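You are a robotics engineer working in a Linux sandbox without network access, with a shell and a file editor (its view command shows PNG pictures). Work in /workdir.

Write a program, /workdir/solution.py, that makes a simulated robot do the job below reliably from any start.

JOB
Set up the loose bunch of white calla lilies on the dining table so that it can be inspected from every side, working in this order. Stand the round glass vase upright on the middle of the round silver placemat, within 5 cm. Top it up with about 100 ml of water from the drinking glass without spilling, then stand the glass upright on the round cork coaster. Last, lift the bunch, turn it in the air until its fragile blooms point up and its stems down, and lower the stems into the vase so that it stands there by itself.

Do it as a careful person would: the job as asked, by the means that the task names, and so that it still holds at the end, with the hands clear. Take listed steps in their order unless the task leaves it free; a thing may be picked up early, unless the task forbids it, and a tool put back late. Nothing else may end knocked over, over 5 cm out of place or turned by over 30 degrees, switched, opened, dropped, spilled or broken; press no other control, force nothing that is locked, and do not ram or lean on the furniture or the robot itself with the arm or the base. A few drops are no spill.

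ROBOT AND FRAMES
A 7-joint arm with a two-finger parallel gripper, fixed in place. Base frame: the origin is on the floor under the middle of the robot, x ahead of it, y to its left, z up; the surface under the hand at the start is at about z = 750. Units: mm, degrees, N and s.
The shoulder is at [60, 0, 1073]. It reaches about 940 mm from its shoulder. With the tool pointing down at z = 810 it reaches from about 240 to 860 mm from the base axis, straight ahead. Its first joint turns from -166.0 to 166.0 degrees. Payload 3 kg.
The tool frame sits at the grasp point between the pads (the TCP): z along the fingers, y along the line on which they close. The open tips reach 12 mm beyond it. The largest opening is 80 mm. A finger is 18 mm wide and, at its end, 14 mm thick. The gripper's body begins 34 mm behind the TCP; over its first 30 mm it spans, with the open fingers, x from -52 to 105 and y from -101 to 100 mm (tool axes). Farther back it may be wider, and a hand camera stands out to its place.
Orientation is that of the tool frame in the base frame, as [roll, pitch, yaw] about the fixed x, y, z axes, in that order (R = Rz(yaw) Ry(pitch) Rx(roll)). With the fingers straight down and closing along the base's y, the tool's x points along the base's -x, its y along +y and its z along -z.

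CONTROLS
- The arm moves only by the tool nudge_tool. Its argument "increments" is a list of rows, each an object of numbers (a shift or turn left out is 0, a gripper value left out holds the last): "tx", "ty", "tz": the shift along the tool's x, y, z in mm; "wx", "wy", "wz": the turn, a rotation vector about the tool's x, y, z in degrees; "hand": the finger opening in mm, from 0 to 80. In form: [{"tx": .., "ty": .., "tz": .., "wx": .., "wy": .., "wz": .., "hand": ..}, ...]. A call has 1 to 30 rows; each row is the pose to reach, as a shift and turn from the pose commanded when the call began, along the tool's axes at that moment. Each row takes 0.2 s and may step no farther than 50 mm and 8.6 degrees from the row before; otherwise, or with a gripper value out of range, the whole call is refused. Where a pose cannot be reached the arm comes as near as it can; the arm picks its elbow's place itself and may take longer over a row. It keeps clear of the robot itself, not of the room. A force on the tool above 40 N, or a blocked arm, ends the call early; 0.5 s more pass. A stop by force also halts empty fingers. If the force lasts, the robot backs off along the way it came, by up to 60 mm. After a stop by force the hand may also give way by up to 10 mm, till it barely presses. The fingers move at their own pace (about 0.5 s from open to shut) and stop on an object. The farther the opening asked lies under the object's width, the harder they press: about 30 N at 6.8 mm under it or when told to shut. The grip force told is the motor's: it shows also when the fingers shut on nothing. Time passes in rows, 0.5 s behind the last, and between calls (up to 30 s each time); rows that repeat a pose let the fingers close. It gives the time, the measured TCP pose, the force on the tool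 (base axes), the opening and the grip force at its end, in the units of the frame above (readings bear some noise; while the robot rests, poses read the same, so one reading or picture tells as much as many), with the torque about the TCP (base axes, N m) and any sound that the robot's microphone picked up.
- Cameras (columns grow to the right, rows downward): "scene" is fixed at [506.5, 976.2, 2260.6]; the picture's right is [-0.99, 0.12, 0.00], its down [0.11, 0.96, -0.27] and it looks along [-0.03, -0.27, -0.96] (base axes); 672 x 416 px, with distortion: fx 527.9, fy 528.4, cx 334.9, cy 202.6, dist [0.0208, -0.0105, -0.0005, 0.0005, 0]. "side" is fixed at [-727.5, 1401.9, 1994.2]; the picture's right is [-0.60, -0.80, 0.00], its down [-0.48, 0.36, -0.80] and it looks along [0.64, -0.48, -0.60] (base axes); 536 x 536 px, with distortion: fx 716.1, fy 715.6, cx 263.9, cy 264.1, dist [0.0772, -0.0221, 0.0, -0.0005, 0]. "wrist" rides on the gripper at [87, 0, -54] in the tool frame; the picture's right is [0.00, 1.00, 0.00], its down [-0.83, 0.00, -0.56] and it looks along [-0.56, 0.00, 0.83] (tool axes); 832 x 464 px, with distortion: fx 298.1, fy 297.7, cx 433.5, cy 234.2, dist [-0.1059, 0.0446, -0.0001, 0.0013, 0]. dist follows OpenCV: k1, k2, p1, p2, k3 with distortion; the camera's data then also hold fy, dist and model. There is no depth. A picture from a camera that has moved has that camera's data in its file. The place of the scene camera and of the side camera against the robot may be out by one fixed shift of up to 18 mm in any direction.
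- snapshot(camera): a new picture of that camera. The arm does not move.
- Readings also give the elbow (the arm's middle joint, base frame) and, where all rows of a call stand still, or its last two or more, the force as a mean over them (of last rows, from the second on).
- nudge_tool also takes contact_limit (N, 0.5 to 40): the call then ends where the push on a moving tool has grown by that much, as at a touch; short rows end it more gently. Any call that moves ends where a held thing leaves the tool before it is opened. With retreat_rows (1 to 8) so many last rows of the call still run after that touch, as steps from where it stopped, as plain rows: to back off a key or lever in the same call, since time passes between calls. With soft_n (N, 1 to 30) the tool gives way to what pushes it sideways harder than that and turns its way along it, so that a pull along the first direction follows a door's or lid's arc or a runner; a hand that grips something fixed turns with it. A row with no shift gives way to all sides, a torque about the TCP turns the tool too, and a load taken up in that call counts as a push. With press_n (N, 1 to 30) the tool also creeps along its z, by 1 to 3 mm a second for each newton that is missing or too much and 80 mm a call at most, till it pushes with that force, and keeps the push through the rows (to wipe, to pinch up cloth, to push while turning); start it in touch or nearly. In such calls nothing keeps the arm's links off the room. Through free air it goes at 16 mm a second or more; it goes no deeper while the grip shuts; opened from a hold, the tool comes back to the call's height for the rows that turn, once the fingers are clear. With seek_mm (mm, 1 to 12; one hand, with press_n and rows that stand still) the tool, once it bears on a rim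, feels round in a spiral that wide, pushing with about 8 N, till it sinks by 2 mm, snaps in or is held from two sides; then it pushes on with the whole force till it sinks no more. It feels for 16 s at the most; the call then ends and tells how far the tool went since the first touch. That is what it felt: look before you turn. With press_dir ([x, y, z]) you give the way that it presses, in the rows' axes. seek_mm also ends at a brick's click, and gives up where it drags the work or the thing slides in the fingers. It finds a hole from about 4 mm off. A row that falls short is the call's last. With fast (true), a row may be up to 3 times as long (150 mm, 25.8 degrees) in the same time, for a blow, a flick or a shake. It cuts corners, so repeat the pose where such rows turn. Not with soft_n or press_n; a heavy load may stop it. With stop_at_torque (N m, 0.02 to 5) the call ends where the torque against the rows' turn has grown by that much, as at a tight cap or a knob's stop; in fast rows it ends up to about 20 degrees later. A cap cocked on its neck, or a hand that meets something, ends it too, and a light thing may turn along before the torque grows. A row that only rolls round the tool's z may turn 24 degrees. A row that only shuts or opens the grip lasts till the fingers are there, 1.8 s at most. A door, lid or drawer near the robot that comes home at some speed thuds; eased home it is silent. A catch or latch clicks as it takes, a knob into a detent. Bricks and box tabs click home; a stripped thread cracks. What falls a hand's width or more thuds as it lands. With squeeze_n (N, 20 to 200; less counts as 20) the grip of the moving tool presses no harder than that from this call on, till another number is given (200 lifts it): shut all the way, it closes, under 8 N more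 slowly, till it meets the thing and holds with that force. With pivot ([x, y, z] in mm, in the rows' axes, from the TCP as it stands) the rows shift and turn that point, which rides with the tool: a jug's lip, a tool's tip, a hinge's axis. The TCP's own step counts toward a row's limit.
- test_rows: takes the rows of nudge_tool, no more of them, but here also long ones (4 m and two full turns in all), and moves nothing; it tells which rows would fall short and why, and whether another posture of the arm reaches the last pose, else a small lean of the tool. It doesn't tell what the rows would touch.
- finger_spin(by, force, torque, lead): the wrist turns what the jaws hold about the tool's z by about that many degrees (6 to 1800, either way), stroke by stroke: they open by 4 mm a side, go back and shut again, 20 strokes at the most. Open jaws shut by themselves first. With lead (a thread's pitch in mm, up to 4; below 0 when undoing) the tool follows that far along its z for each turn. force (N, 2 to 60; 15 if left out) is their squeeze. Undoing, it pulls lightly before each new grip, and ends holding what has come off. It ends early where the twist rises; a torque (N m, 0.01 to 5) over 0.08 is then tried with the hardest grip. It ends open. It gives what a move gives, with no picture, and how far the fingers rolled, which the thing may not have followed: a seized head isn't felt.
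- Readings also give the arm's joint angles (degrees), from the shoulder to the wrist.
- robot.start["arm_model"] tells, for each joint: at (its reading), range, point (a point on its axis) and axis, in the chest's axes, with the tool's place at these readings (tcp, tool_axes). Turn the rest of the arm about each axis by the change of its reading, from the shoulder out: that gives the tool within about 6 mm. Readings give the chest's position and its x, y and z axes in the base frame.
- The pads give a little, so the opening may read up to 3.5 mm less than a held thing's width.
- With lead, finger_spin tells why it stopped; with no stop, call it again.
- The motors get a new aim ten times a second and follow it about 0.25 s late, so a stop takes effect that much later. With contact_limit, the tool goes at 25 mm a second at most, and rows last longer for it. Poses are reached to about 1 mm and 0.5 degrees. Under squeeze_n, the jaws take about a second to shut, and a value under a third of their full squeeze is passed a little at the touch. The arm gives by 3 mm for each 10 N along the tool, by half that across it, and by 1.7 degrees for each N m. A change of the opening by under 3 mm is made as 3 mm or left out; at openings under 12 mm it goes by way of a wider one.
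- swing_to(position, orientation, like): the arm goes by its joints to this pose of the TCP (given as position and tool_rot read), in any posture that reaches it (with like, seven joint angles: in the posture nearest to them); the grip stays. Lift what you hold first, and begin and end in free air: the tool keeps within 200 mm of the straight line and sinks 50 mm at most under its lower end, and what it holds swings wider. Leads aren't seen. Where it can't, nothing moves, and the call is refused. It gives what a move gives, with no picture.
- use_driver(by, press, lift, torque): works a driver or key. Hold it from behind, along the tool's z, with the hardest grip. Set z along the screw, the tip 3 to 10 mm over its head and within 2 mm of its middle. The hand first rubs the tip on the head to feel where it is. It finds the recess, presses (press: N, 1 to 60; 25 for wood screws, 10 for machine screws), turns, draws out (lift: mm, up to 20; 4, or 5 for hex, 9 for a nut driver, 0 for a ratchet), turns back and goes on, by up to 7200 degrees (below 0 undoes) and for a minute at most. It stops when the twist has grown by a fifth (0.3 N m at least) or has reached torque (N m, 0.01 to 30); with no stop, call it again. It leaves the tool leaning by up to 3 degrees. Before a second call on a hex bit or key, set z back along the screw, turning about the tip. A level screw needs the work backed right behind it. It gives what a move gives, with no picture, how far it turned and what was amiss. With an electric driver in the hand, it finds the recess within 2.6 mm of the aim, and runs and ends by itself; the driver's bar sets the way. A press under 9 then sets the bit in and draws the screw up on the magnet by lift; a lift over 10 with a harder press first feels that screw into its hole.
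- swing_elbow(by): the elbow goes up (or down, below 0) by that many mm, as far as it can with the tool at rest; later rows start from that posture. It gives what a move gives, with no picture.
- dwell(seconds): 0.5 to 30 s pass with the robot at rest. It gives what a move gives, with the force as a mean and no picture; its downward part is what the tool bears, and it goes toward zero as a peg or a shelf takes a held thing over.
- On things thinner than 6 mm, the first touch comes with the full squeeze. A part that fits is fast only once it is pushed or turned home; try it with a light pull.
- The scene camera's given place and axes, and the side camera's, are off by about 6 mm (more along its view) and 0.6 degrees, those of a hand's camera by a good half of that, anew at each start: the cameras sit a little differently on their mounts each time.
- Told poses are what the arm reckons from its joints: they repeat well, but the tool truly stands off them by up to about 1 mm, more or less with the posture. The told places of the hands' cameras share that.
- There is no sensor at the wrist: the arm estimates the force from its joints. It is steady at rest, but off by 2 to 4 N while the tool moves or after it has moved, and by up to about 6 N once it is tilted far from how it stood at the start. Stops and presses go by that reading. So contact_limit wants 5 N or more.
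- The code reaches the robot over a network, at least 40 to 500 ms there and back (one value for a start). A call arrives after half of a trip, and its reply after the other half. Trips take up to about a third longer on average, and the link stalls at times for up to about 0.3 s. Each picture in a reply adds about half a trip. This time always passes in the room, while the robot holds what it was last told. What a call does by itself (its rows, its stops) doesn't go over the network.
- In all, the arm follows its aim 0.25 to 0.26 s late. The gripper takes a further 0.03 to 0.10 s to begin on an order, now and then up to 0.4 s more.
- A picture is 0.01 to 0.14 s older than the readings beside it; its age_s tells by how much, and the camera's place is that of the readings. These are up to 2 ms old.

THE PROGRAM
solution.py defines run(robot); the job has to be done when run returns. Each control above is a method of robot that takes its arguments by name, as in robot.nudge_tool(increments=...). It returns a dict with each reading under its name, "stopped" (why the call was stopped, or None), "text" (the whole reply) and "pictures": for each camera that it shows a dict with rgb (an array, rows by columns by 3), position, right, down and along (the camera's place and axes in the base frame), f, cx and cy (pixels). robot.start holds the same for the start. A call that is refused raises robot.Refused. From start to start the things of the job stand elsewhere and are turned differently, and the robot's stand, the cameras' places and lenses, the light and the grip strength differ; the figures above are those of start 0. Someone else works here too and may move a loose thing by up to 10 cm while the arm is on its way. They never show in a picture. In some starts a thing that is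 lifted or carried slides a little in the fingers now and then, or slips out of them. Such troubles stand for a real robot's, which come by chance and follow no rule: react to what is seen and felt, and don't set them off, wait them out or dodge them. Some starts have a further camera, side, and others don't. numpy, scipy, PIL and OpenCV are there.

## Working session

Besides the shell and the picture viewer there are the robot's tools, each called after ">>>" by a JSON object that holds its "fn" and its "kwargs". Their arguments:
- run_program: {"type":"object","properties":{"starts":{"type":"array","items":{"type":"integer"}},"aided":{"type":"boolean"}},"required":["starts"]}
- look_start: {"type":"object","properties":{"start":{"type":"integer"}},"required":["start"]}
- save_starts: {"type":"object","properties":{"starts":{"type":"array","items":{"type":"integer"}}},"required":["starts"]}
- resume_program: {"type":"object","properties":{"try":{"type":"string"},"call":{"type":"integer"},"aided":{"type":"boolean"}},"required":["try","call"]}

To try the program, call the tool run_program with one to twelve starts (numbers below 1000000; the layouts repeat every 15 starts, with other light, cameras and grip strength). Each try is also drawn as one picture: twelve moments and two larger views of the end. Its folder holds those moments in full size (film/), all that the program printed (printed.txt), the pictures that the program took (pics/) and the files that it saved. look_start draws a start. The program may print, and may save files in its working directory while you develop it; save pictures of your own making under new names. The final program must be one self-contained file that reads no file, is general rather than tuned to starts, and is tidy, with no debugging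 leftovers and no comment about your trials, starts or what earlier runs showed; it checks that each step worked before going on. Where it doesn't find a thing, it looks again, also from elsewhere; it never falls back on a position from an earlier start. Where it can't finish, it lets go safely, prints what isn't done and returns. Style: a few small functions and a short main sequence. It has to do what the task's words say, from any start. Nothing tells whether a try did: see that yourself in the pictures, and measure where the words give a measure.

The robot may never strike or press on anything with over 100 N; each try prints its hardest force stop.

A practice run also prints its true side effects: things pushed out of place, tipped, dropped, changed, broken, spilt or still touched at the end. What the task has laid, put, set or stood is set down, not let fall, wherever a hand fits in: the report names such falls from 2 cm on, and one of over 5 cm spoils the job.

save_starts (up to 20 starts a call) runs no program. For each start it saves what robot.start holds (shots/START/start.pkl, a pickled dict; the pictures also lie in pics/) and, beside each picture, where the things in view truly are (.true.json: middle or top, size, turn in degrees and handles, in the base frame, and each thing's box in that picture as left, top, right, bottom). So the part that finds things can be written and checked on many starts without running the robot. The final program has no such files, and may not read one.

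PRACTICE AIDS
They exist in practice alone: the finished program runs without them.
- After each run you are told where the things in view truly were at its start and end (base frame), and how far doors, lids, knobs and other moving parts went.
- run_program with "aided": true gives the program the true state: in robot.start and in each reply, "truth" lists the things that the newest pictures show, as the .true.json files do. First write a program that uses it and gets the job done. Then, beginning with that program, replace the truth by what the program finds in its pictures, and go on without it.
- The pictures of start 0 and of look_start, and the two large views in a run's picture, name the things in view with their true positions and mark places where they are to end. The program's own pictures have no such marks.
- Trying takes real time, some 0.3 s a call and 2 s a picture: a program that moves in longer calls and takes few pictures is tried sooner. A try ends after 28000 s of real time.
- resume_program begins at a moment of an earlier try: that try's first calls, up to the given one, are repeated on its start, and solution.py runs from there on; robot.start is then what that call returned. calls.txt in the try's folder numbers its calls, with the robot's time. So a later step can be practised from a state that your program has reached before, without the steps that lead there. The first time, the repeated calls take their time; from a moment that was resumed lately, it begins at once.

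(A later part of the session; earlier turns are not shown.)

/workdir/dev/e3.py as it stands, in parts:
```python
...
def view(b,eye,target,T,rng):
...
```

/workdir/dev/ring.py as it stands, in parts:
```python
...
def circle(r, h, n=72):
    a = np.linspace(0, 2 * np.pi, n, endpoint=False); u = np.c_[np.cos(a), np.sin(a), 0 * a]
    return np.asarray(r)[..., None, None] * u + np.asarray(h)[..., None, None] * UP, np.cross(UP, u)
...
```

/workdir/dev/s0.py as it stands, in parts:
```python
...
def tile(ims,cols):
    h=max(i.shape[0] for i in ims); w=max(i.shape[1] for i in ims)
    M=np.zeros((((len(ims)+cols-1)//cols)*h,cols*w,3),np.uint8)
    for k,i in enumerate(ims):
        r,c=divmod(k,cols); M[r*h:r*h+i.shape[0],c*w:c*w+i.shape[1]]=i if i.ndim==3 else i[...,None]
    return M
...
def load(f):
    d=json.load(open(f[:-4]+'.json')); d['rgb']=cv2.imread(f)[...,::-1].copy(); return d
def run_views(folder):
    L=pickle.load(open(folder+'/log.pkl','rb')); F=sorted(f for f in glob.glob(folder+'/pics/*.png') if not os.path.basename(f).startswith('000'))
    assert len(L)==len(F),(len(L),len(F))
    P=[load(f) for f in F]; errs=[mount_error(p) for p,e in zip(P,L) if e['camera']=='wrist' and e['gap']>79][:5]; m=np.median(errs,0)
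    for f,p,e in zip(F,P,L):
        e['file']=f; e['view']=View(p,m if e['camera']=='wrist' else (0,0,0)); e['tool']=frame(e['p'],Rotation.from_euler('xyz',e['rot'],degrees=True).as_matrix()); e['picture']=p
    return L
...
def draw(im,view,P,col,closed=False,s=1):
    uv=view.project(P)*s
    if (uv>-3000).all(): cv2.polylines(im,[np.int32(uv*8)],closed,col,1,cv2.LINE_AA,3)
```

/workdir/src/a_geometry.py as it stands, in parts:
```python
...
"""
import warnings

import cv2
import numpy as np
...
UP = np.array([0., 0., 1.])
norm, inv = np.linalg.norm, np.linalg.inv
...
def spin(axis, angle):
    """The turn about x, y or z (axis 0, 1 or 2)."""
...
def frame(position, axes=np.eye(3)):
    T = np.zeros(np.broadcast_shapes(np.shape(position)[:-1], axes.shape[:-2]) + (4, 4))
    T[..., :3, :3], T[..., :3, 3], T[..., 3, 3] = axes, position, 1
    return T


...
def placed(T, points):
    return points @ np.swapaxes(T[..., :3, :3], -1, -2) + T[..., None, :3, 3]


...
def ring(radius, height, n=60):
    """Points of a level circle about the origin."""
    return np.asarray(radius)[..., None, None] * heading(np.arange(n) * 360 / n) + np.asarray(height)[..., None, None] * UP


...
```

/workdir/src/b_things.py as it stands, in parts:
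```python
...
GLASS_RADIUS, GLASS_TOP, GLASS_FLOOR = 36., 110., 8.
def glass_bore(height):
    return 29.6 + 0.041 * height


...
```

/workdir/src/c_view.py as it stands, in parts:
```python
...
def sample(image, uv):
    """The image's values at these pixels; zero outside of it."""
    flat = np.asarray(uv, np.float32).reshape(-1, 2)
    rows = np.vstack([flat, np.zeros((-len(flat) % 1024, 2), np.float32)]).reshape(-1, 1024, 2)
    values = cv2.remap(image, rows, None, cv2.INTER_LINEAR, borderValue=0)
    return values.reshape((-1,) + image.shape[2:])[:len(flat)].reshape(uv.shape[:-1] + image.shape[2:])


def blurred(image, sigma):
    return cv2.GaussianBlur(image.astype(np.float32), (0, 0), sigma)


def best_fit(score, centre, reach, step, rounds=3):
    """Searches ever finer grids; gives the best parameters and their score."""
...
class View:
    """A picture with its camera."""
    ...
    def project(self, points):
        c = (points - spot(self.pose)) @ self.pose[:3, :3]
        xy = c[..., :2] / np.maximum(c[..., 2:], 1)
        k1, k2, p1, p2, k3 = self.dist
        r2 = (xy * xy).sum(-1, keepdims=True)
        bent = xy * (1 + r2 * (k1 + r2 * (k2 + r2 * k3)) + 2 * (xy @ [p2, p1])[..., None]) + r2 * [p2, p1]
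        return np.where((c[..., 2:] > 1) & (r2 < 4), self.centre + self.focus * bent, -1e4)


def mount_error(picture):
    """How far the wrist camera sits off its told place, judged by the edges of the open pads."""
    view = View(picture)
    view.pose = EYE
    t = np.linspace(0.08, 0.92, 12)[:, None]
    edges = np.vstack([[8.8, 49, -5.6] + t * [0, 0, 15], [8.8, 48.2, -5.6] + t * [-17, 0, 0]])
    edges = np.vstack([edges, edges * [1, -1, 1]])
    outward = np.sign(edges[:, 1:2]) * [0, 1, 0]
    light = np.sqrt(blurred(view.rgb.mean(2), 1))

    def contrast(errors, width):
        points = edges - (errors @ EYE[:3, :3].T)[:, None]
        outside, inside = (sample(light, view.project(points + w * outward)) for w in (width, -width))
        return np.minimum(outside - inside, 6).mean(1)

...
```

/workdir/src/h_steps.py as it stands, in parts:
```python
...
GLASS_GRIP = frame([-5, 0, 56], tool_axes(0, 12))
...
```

View /workdir/dev/m.png

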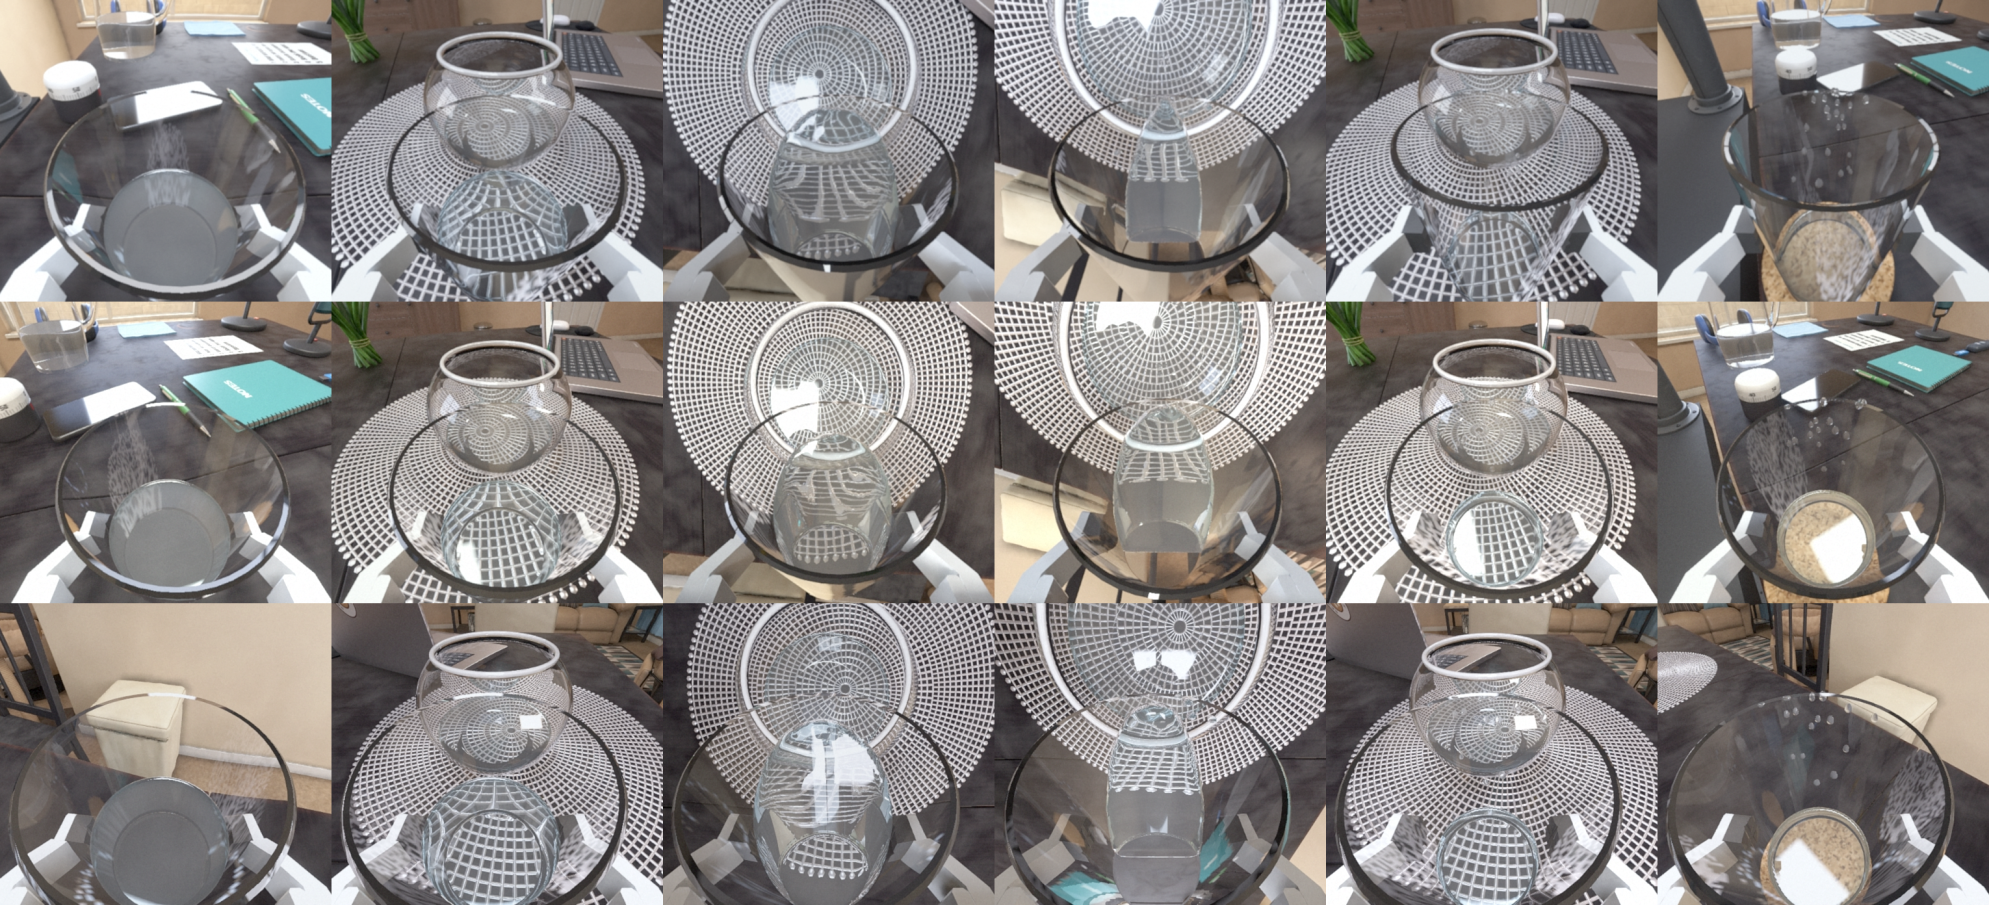

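```bash
cd /workdir; cat dev/ring.py; python3 - <<'EOF'
exec(open('/workdir/dev/s0.py').read())
ims=[]
for f in ('029_start2','029_start13','029_start12','029_start1','029_start10','029_start14'):
    L=run_views('runs/'+f); E=[e for e in L if e['camera']=='wrist']
    for e in E[1:3]: ims.append((255*(e['view'].rgb/255.)**.75).astype(np.uint8))
M=tile(ims,3); cv2.imwrite('dev/m.png',cv2.resize(M,None,fx=.8,fy=.8,interpolation=cv2.INTER_AREA)[...,::-1])
EOF
```

```text
def edge_field(rgb, blur):
    img = cv2.GaussianBlur(np.sqrt(rgb.astype(np.float32) + 8), (0, 0), 0.8)
    gx, gy = cv2.Sobel(img, -1, 1, 0), cv2.Sobel(img, -1, 0, 1)
    xx, yy, xy = (gx * gx).sum(2), (gy * gy).sum(2), (gx * gy).sum(2)
    F = np.dstack([yy - xx, -2 * xy]) / (xx + yy + 6 * np.percentile(xx + yy, 30))[..., None]
    return cv2.GaussianBlur(F.astype(np.float32), (0, 0), blur)
def circle(r, h, n=72):
    a = np.linspace(0, 2 * np.pi, n, endpoint=False); u = np.c_[np.cos(a), np.sin(a), 0 * a]
    return np.asarray(r)[..., None, None] * u + np.asarray(h)[..., None, None] * UP, np.cross(UP, u)
def along(cam, F, P, T):
    uv = cam.project(P); d = cam.project(P + 0.5 * T) - uv; f = sample(F, uv)
    return (f[..., 0] * (d[..., 0] ** 2 - d[..., 1] ** 2) + f[..., 1] * 2 * d[..., 0] * d[..., 1]) / ((d * d).sum(-1) + 1e-9)
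```

View /workdir/dev/m.png

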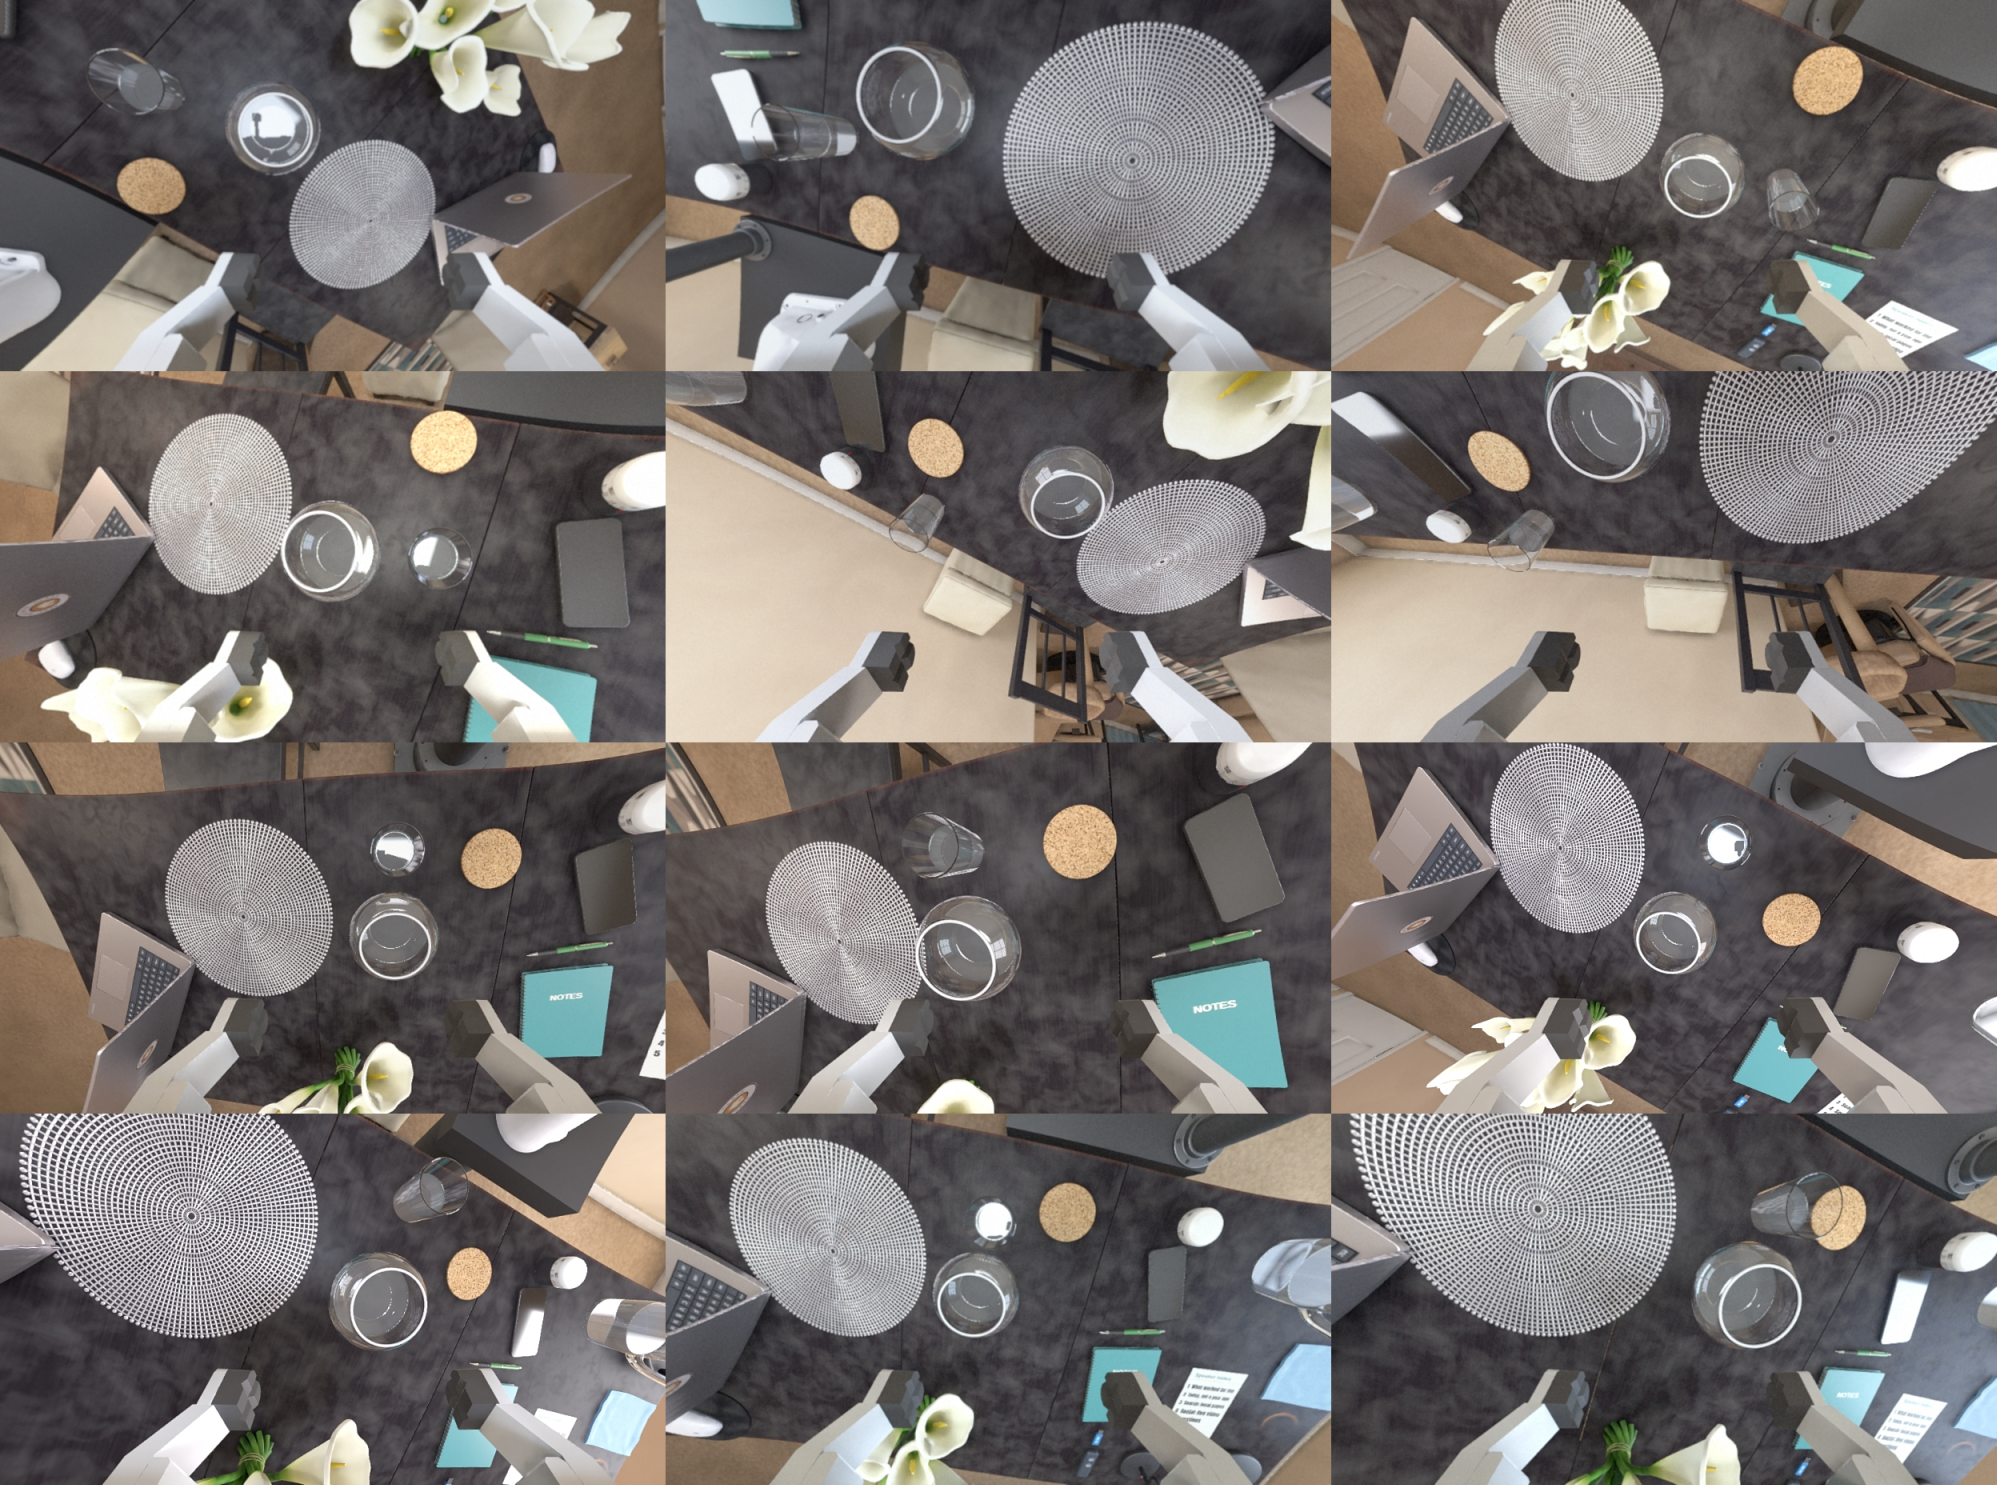

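```bash
cd /workdir; python3 - <<'EOF'
exec(open('/workdir/dev/s0.py').read())
ims=[]
for f in ('029_start13','029_start10'):
    L=run_views('runs/'+f); E=[e for e in L if e['camera']=='wrist' and e['tag'] in('bunch','end')]
    for e in [E[k] for k in (0,2,3,4,6,7,9,10,11,12)]: ims.append((255*(e['view'].rgb/255.)**.85).astype(np.uint8))
M=tile(ims,4); cv2.imwrite('dev/m.png',cv2.resize(M,None,fx=.6,fy=.6,interpolation=cv2.INTER_AREA)[...,::-1])
EOF
```

```text
(no output)
```

View /workdir/dev/m.png

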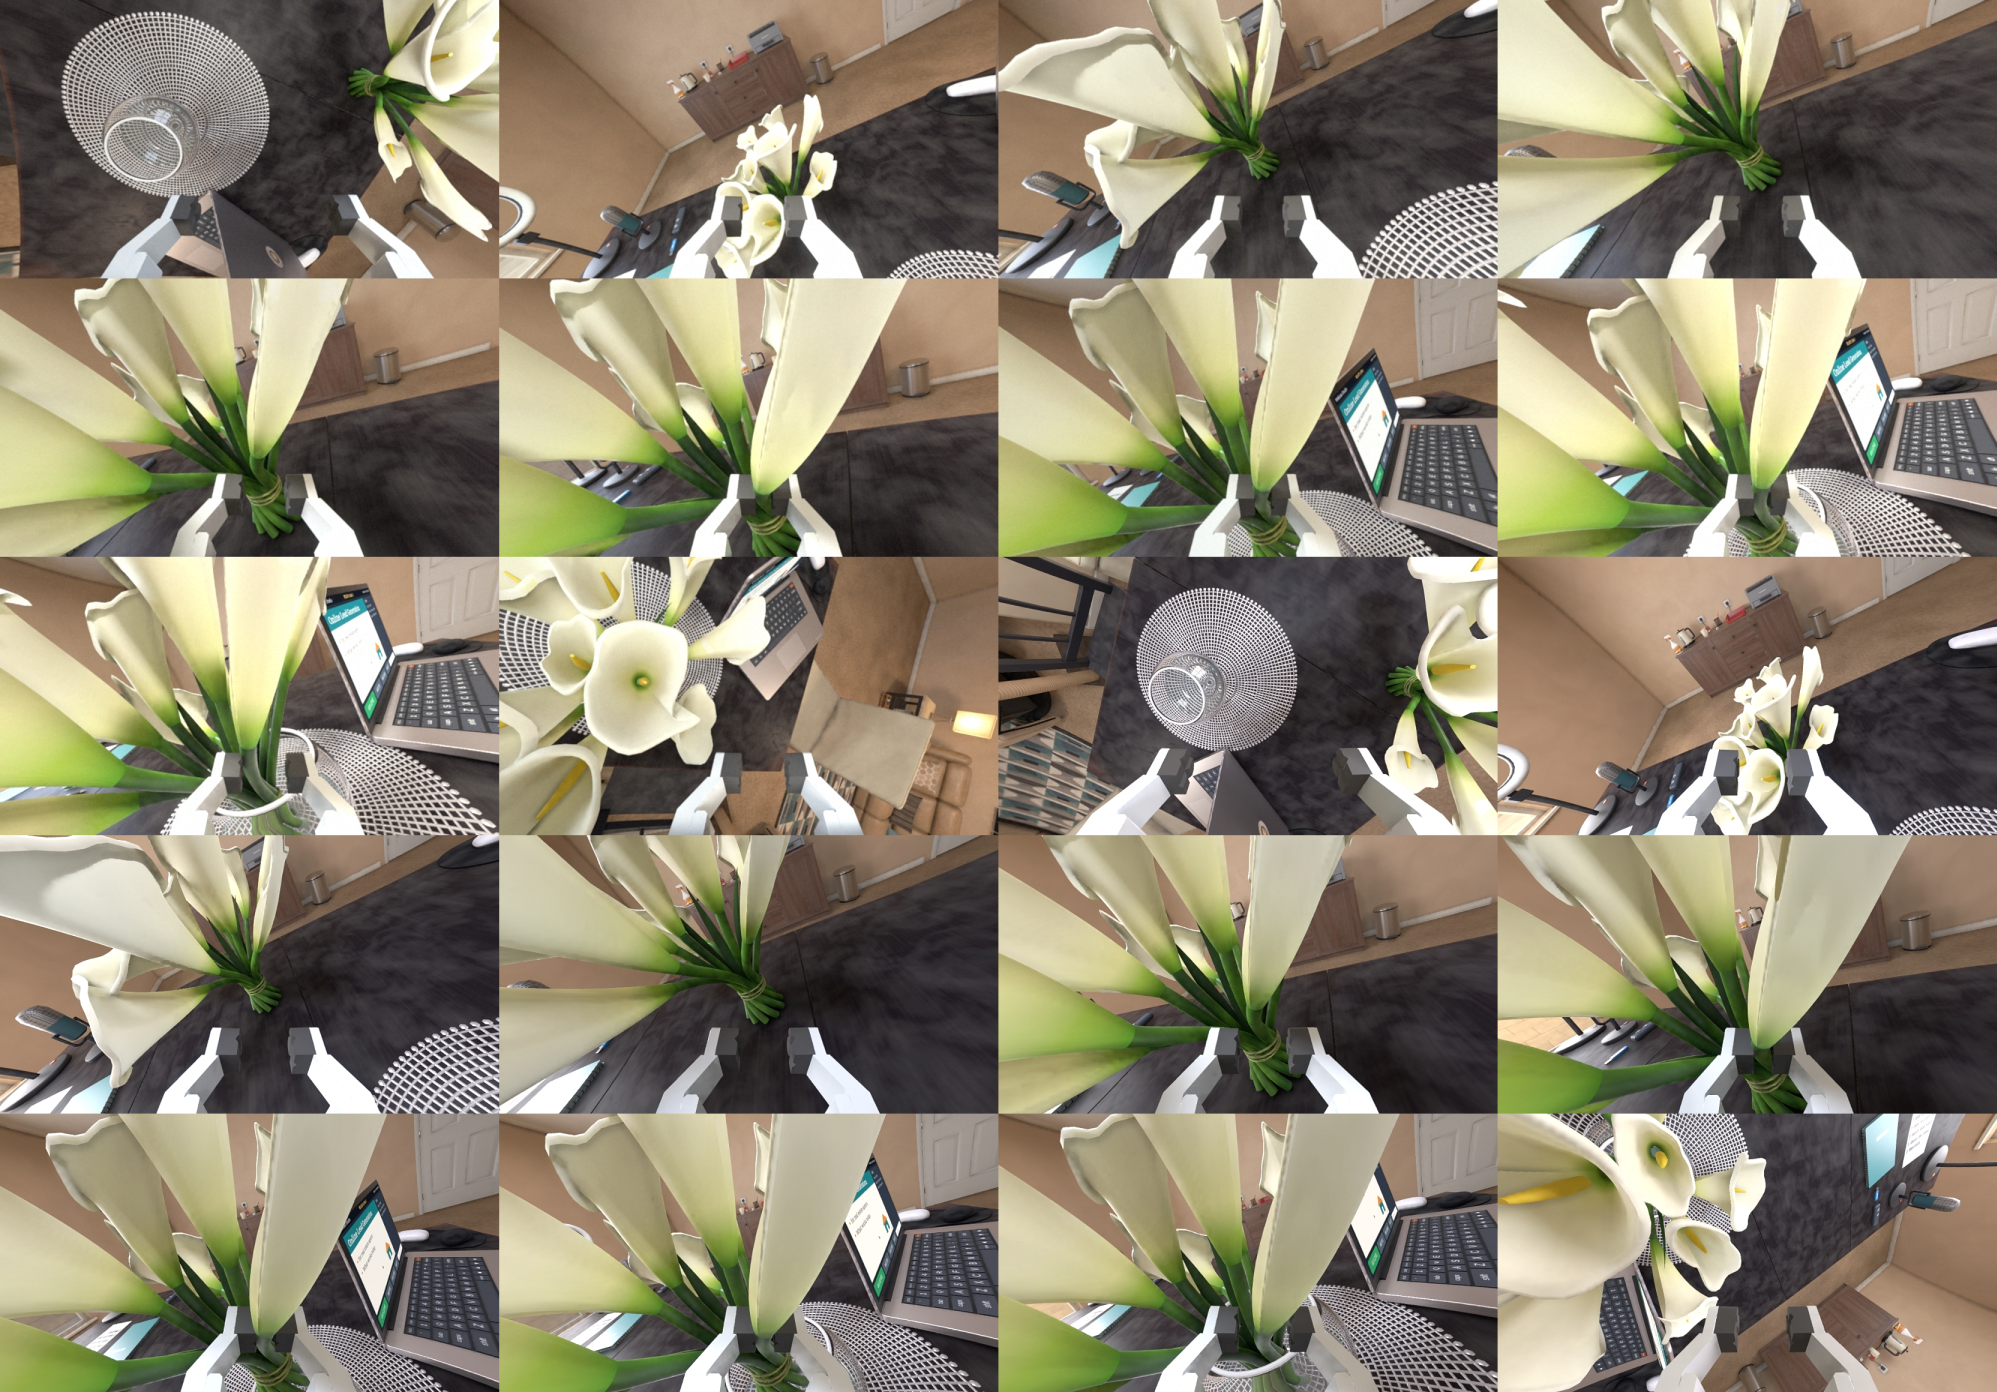

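```bash
cd /workdir; export OMP_NUM_THREADS=1 OPENBLAS_NUM_THREADS=1; python3 - <<'EOF'
t=open('src/c_view.py').read()
t=t.replace('''        return np.where((c[..., 2:] > 1) & (r2 < 4), self.centre + self.focus * bent, -1e4)
''','''        return np.where((c[..., 2:] > 1) & (r2 < 4), self.centre + self.focus * bent, -1e4)

    @cache
    def edges(self, blur):
        """How clearly an edge runs through each pixel, as a vector at twice the edge's angle."""
        light = blurred(np.sqrt(self.rgb + 8.), 0.8)
        gx, gy = cv2.Sobel(light, -1, 1, 0), cv2.Sobel(light, -1, 0, 1)
        xx, yy, xy = (gx * gx).sum(2), (gy * gy).sum(2), (gx * gy).sum(2)
        return blurred(np.dstack([yy - xx, -2 * xy]) / (xx + yy + 6 * np.percentile(xx + yy, 30))[..., None], blur)

    def along_edges(self, loops, blur):
        """At each point of closed curves: up to 1 where an edge runs along the curve, down to -1 where it runs across."""
        uv = self.project(loops)
        du, dv = np.moveaxis(np.roll(uv, 1, -2) - np.roll(uv, -1, -2), -1, 0)
        edge = sample(self.edges(blur), uv)
        return (edge[..., 0] * (du * du - dv * dv) + edge[..., 1] * 2 * du * dv) / (du * du + dv * dv + 1e-9)
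''')
open('src/c_view.py','w').write(t)
t=open('src/a_geometry.py').read().replace("import warnings\n","import warnings\nfrom functools import cache\n"); open('src/a_geometry.py','w').write(t)
EOF
cat > dev/data.py <<'EOF'
exec(open('/workdir/dev/s0.py').read())
import sys,time
def dataset(pattern):
    out=[]
    for f in sorted(sum([glob.glob('/workdir/runs/'+p) for p in pattern.split()],[])):
        c='/tmp/cache_'+os.path.basename(f)+'.pkl'
        if not os.path.exists(c):
            L=pickle.load(open(f+'/log.pkl','rb')); F=sorted(g for g in glob.glob(f+'/pics/*.png') if not os.path.basename(g).startswith('000'))
            if len(L)!=len(F): print('skip',f); continue
            m=np.median([mount_error(load(g)) for g,e in [(g,e) for g,e in zip(F,L) if e['camera']=='wrist' and e['gap']>79][:5]],0)
            for g,e in zip(F,L): e.update(file=g,mount=m,run=os.path.basename(f),tool=frame(e['p'],Rotation.from_euler('xyz',e['rot'],degrees=True).as_matrix()))
            pickle.dump(L,open(c,'wb'))
        out+=pickle.load(open(c,'rb'))
    return out
def view_of(e): return View(load(e['file']),e['mount'] if e['camera']=='wrist' else (0,0,0))
EOF
cat > dev/v2.py <<'EOF'
exec(open('/workdir/dev/data.py').read())
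def in_hand(view,tool):
    rim=tool@inv(GLASS_GRIP)@frame(UP*GLASS_TOP)
    poses=lambda p:rim@frame(p[:,:3],spin(1,p[:,3]))
    def score(p,blur,radii): return np.mean([view.along_edges(placed(poses(p),ring(r,0,72)),blur).mean(-1) for r in radii],0)
    p,s1=best_fit(lambda p:score(p,3,[35.1]),[0,0,-15,0],[27,0,24,28],[1.5,1,1.5,4],1)
    p,s=best_fit(lambda p:score(p,1.2,[34.2,36]),p,[2,1.5,2,4],[.7,.75,.7,1.3],3)
    return poses(p[None])[0]@frame(-UP*GLASS_TOP),s1,s
ims=[]
for e in dataset('021_* 029_*'):
    if e['tag']=='glass' and 60<e['gap']<73 and e['camera']=='wrist':
        v=view_of(e); t=time.time(); G,s1,s=in_hand(v,e['tool']); tr=e['truth']['glass']
        err=e['tool'][:3,:3].T@(placed(G,UP[None]*55)[0]-tr['centre']); tilt=np.degrees(np.arccos(G[2,2]))
        print(e['run'][4:],int(e['time']),'%.2f %.2f'%(s1,s),err.round(),'%.1f/%d'%(tilt,tr['tilt']),end=' | ' if len(ims)%2==0 else '\n')
        im=(255*(v.rgb/255.)**.7).astype(np.uint8); draw(im,v,placed(G,ring(35.1,110)),(255,0,0),True); ims.append(im[100:,200:660])
print(time.time()-t)
cv2.imwrite('dev/m.png',cv2.resize(tile(ims,9),None,fx=.45,fy=.45,interpolation=cv2.INTER_AREA)[...,::-1])
EOF
python3 dev/v2.py
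```

```text
start0 62 0.46 0.58 [-1. -0. -0.] 0.6/0 | start0 70 0.33 0.50 [-1.  0.  0.] 0.2/0
start0 78 0.36 0.55 [-1.  1.  0.] 50.9/52 | start0 87 0.36 0.58 [-1.  1.  0.] 68.3/69
start0 94 0.33 0.58 [-2.  1.  1.] 5.0/5 | start0 96 0.30 0.50 [-1.  0. -0.] 4.9/5
start0 109 0.44 0.56 [-2.  0. -1.] 1.5/1 | start12 77 0.50 0.63 [-1.  1. -1.] 0.4/0
start12 86 0.40 0.53 [-1. -0. -0.] 0.4/0 | start12 94 0.33 0.42 [-1. -0.  1.] 51.7/52
start12 103 0.32 0.41 [-2.  0.  1.] 75.4/75 | start12 111 0.39 0.52 [-1. -0. -1.] 0.1/0
start12 114 0.35 0.49 [-1. -1. -1.] 0.1/0 | start12 122 0.48 0.61 [-1.  0. -1.] 0.4/0
start14 74 0.45 0.61 [-1.  0. -1.] 0.2/0 | start14 86 0.38 0.58 [-1.  0. -1.] 0.2/0
start14 96 0.38 0.55 [-1.  1. -1.] 52.0/52 | start14 105 0.39 0.56 [-1.  1.  1.] 74.7/75
start14 114 0.46 0.62 [-1.  1. -1.] 1.8/1 | start14 117 0.37 0.54 [-1.  1. -1.] 1.6/2
start14 131 0.54 0.66 [-2. -0. -1.] 0.3/0 | start5 68 0.47 0.65 [-1. -1.  0.] 0.5/0
start5 75 0.38 0.52 [-1.  0.  1.] 0.7/0 | start5 84 0.36 0.47 [ 0. -0.  1.] 51.6/52
start5 93 0.34 0.48 [ 0. -0.  1.] 73.7/75 | start5 101 0.44 0.56 [-1. -0.  1.] 0.7/0
start5 104 0.31 0.52 [-1. -0.  2.] 1.2/1 | start5 112 0.41 0.56 [-1. -0. -1.] 0.4/0
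start1 68 0.38 0.56 [-0. -0. -0.] 0.9/0 | start1 76 0.44 0.55 [-0.  1. -1.] 0.5/0
start1 84 0.41 0.52 [-1.  1. -1.] 51.7/52 | start1 93 0.45 0.59 [-1.  0. -1.] 74.6/75
start1 101 0.45 0.59 [-0.  1. -0.] 1.0/1 | start1 104 0.40 0.56 [-0.  1. -1.] 0.7/0
start1 112 0.44 0.59 [-0. -0. -1.] 0.9/1 | start10 62 0.45 0.61 [-1.  1. -1.] 0.3/0
start10 68 0.41 0.52 [-1. -1. -1.] 0.2/0 | start10 76 0.30 0.47 [-1.  0. -1.] 48.5/49
start10 85 0.30 0.47 [-2.  0.  0.] 70.9/72 | start10 94 0.42 0.55 [-1.  0. -1.] 3.9/3
start10 96 0.33 0.47 [-2.  1. -1.] 0.9/1 | start10 103 0.41 0.52 [-0.  2.  0.] 0.9/2
start12 82 0.49 0.64 [-1.  0. -1.] 0.4/0 | start12 90 0.33 0.49 [-2. -1. -1.] 0.3/1
start12 99 0.30 0.37 [-1. -1.  1.] 51.5/52 | start12 108 0.36 0.47 [-1. -0. -0.] 75.2/75
start12 116 0.36 0.53 [-2. -0. -1.] 0.5/1 | start12 119 0.35 0.42 [-1. -0. -1.] 0.9/0
start12 127 0.45 0.61 [-2. -1. -1.] 0.8/1 | start13 66 0.59 0.67 [-0.  0. -0.] 0.4/0
start13 74 0.42 0.55 [ 0. -0.  0.] 0.8/0 | start13 82 0.46 0.59 [-0. -0.  1.] 50.5/51
start13 91 0.51 0.64 [-1. -0.  0.] 69.6/70 | start13 99 0.54 0.63 [-0. -0. -0.] 5.4/5
start13 101 0.43 0.56 [ 0. -0. -1.] 5.2/5 | start13 109 0.49 0.63 [0. 1. 1.] 5.8/5
start14 75 0.46 0.62 [-0. -1.  1.] 0.4/0 | start14 82 0.41 0.49 [-0. -2.  5.] 19.4/23
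start2 60 0.54 0.67 [-1.  1. -0.] 0.8/0 | start2 68 0.48 0.61 [-0.  0.  0.] 3.4/4
start2 76 0.43 0.60 [1. 1. 0.] 55.7/56 | start2 84 0.49 0.63 [-0.  1.  0.] 78.4/79
start2 92 0.47 0.58 [0. 0. 2.] 7.9/9 | start2 94 0.42 0.59 [-0.  0.  1.] 8.8/10
start2 102 0.48 0.63 [-1.  1.  2.] 8.1/10 | 0.22945117950439453
```

```bash
cd /workdir; export OMP_NUM_THREADS=1 OPENBLAS_NUM_THREADS=1; cat > dev/v3.py <<'EOF'
exec(open('/workdir/dev/v2.py').read().split('ims=[]')[0])
from scipy.signal import find_peaks
ims=[]; last=None
for e in dataset('021_* 029_*'):
    if e['tag']=='glass' and 60<e['gap']<73 and e['camera']=='wrist':
        if e['run']!=last: print(); print(e['run'][4:],end=': '); last=e['run']; mx=0
        mx=max(mx,e['truth']['glass']['tilt'])
        if e['truth']['glass']['tilt']>15: continue
        v=view_of(e); G,s1,s=in_hand(v,e['tool']); H=np.arange(4,95,.5)
        def prof(dr):
            best=[]
            for dx in (-1.4,-.7,0,.7,1.4):
              for dy in (-.7,0,.7):
                loops=placed(G,H[:,None]*UP+[dx,dy,0])[:,None]+ring(glass_bore(H)+dr,0*H,72)
                best.append(v.along_edges(loops,1.0).mean(-1))
            return np.max(best,0)
        p=prof(0); k=find_peaks(p,prominence=.04)[0]; k=k[np.argsort(-p[k])][:3]
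        print('[%d]'%mx,' '.join('%.1f:%.2f'%(H[j],p[j]) for j in k),end=' | ')
        im=(255*(v.rgb/255.)**.7).astype(np.uint8); c=v.project(placed(G,UP[None]*35))[0].astype(int)
        h=H[k[0]]; P=placed(G,h*UP[None])+ring(glass_bore(h),0)
        im=cv2.resize(im,None,fx=1.5,fy=1.5)
        for u in v.project(P[::3])*1.5: cv2.circle(im,tuple(u.astype(int)),1,(255,0,0),-1)
        c=(c*1.5).astype(int); ims.append(cv2.copyMakeBorder(im,0,200,0,0,0)[c[1]-190:c[1]+130,c[0]-160:c[0]+160])
cv2.imwrite('dev/m.png',tile(ims[20:44],6)[...,::-1])
EOF
python3 dev/v3.py
```

```text
start0: [0] 60.5:0.54 22.0:0.41 88.5:0.13 | [0] 57.5:0.47 20.0:0.46 38.0:0.35 | [69] 15.0:0.63 35.5:0.39 66.0:0.20 | [69] 15.0:0.61 63.0:0.25 66.5:0.24 | [69] 17.0:0.57 38.5:0.56 92.5:0.23 | 
start12: [0] 59.5:0.57 21.5:0.44 87.0:0.16 | [0] 18.5:0.53 58.5:0.47 31.5:0.38 | [75] 9.5:0.59 19.0:0.40 60.0:0.18 | [75] 14.0:0.54 81.5:0.22 47.0:0.20 | [75] 9.5:0.67 24.5:0.65 76.5:0.12 | 
start14: [0] 53.5:0.64 16.0:0.31 84.5:0.16 | [0] 18.5:0.45 48.0:0.44 39.5:0.34 | [75] 8.0:0.64 85.0:0.22 67.0:0.21 | [75] 12.5:0.53 61.0:0.26 45.5:0.21 | [75] 13.0:0.60 26.5:0.56 90.5:0.19 | 
start5: [0] 57.5:0.60 17.5:0.39 86.5:0.23 | [0] 57.0:0.47 23.0:0.44 47.5:0.37 | [75] 9.0:0.46 23.0:0.43 56.0:0.22 | [75] 13.0:0.55 19.0:0.55 65.5:0.32 | [75] 24.0:0.65 9.0:0.59 69.5:0.23 | 
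start1: [0] 56.0:0.66 16.0:0.44 91.5:0.20 | [0] 18.0:0.52 52.5:0.50 87.0:0.27 | [75] 8.0:0.60 19.0:0.40 81.5:0.20 | [75] 12.5:0.52 48.0:0.27 82.0:0.26 | [75] 11.5:0.74 22.0:0.68 54.0:0.18 | 
start10: [0] 60.5:0.64 22.5:0.42 67.5:0.31 | [0] 19.0:0.52 59.5:0.48 38.0:0.39 | [72] 11.5:0.74 28.5:0.43 49.5:0.11 | [72] 21.5:0.56 65.0:0.28 52.0:0.26 | [72] 31.0:0.64 12.0:0.61 91.5:0.26 | 
start12: [0] 59.5:0.56 22.0:0.44 87.0:0.15 | [1] 21.0:0.53 34.5:0.43 56.5:0.42 | [75] 9.5:0.54 20.5:0.35 64.0:0.18 | [75] 15.0:0.53 93.0:0.20 65.5:0.19 | [75] 9.5:0.69 25.0:0.68 60.0:0.15 | 
start13: [0] 57.0:0.67 16.0:0.39 79.5:0.20 | [0] 19.0:0.49 51.0:0.39 30.5:0.37 | [70] 15.0:0.56 34.0:0.49 85.0:0.21 | [70] 28.0:0.64 57.5:0.32 83.0:0.22 | [70] 13.0:0.79 36.5:0.75 60.0:0.21 | 
start14: [0] 53.5:0.56 18.5:0.31 84.5:0.20 | 
start2: [0] 60.0:0.73 17.0:0.50 87.0:0.24 | [4] 16.5:0.37 58.5:0.34 42.5:0.22 | [79] 14.5:0.36 76.0:0.13 91.5:0.05 | [79] 16.0:0.30 24.0:0.23 57.0:0.22 | [79] 17.0:0.46 24.0:0.43 85.5:0.16 | 
```

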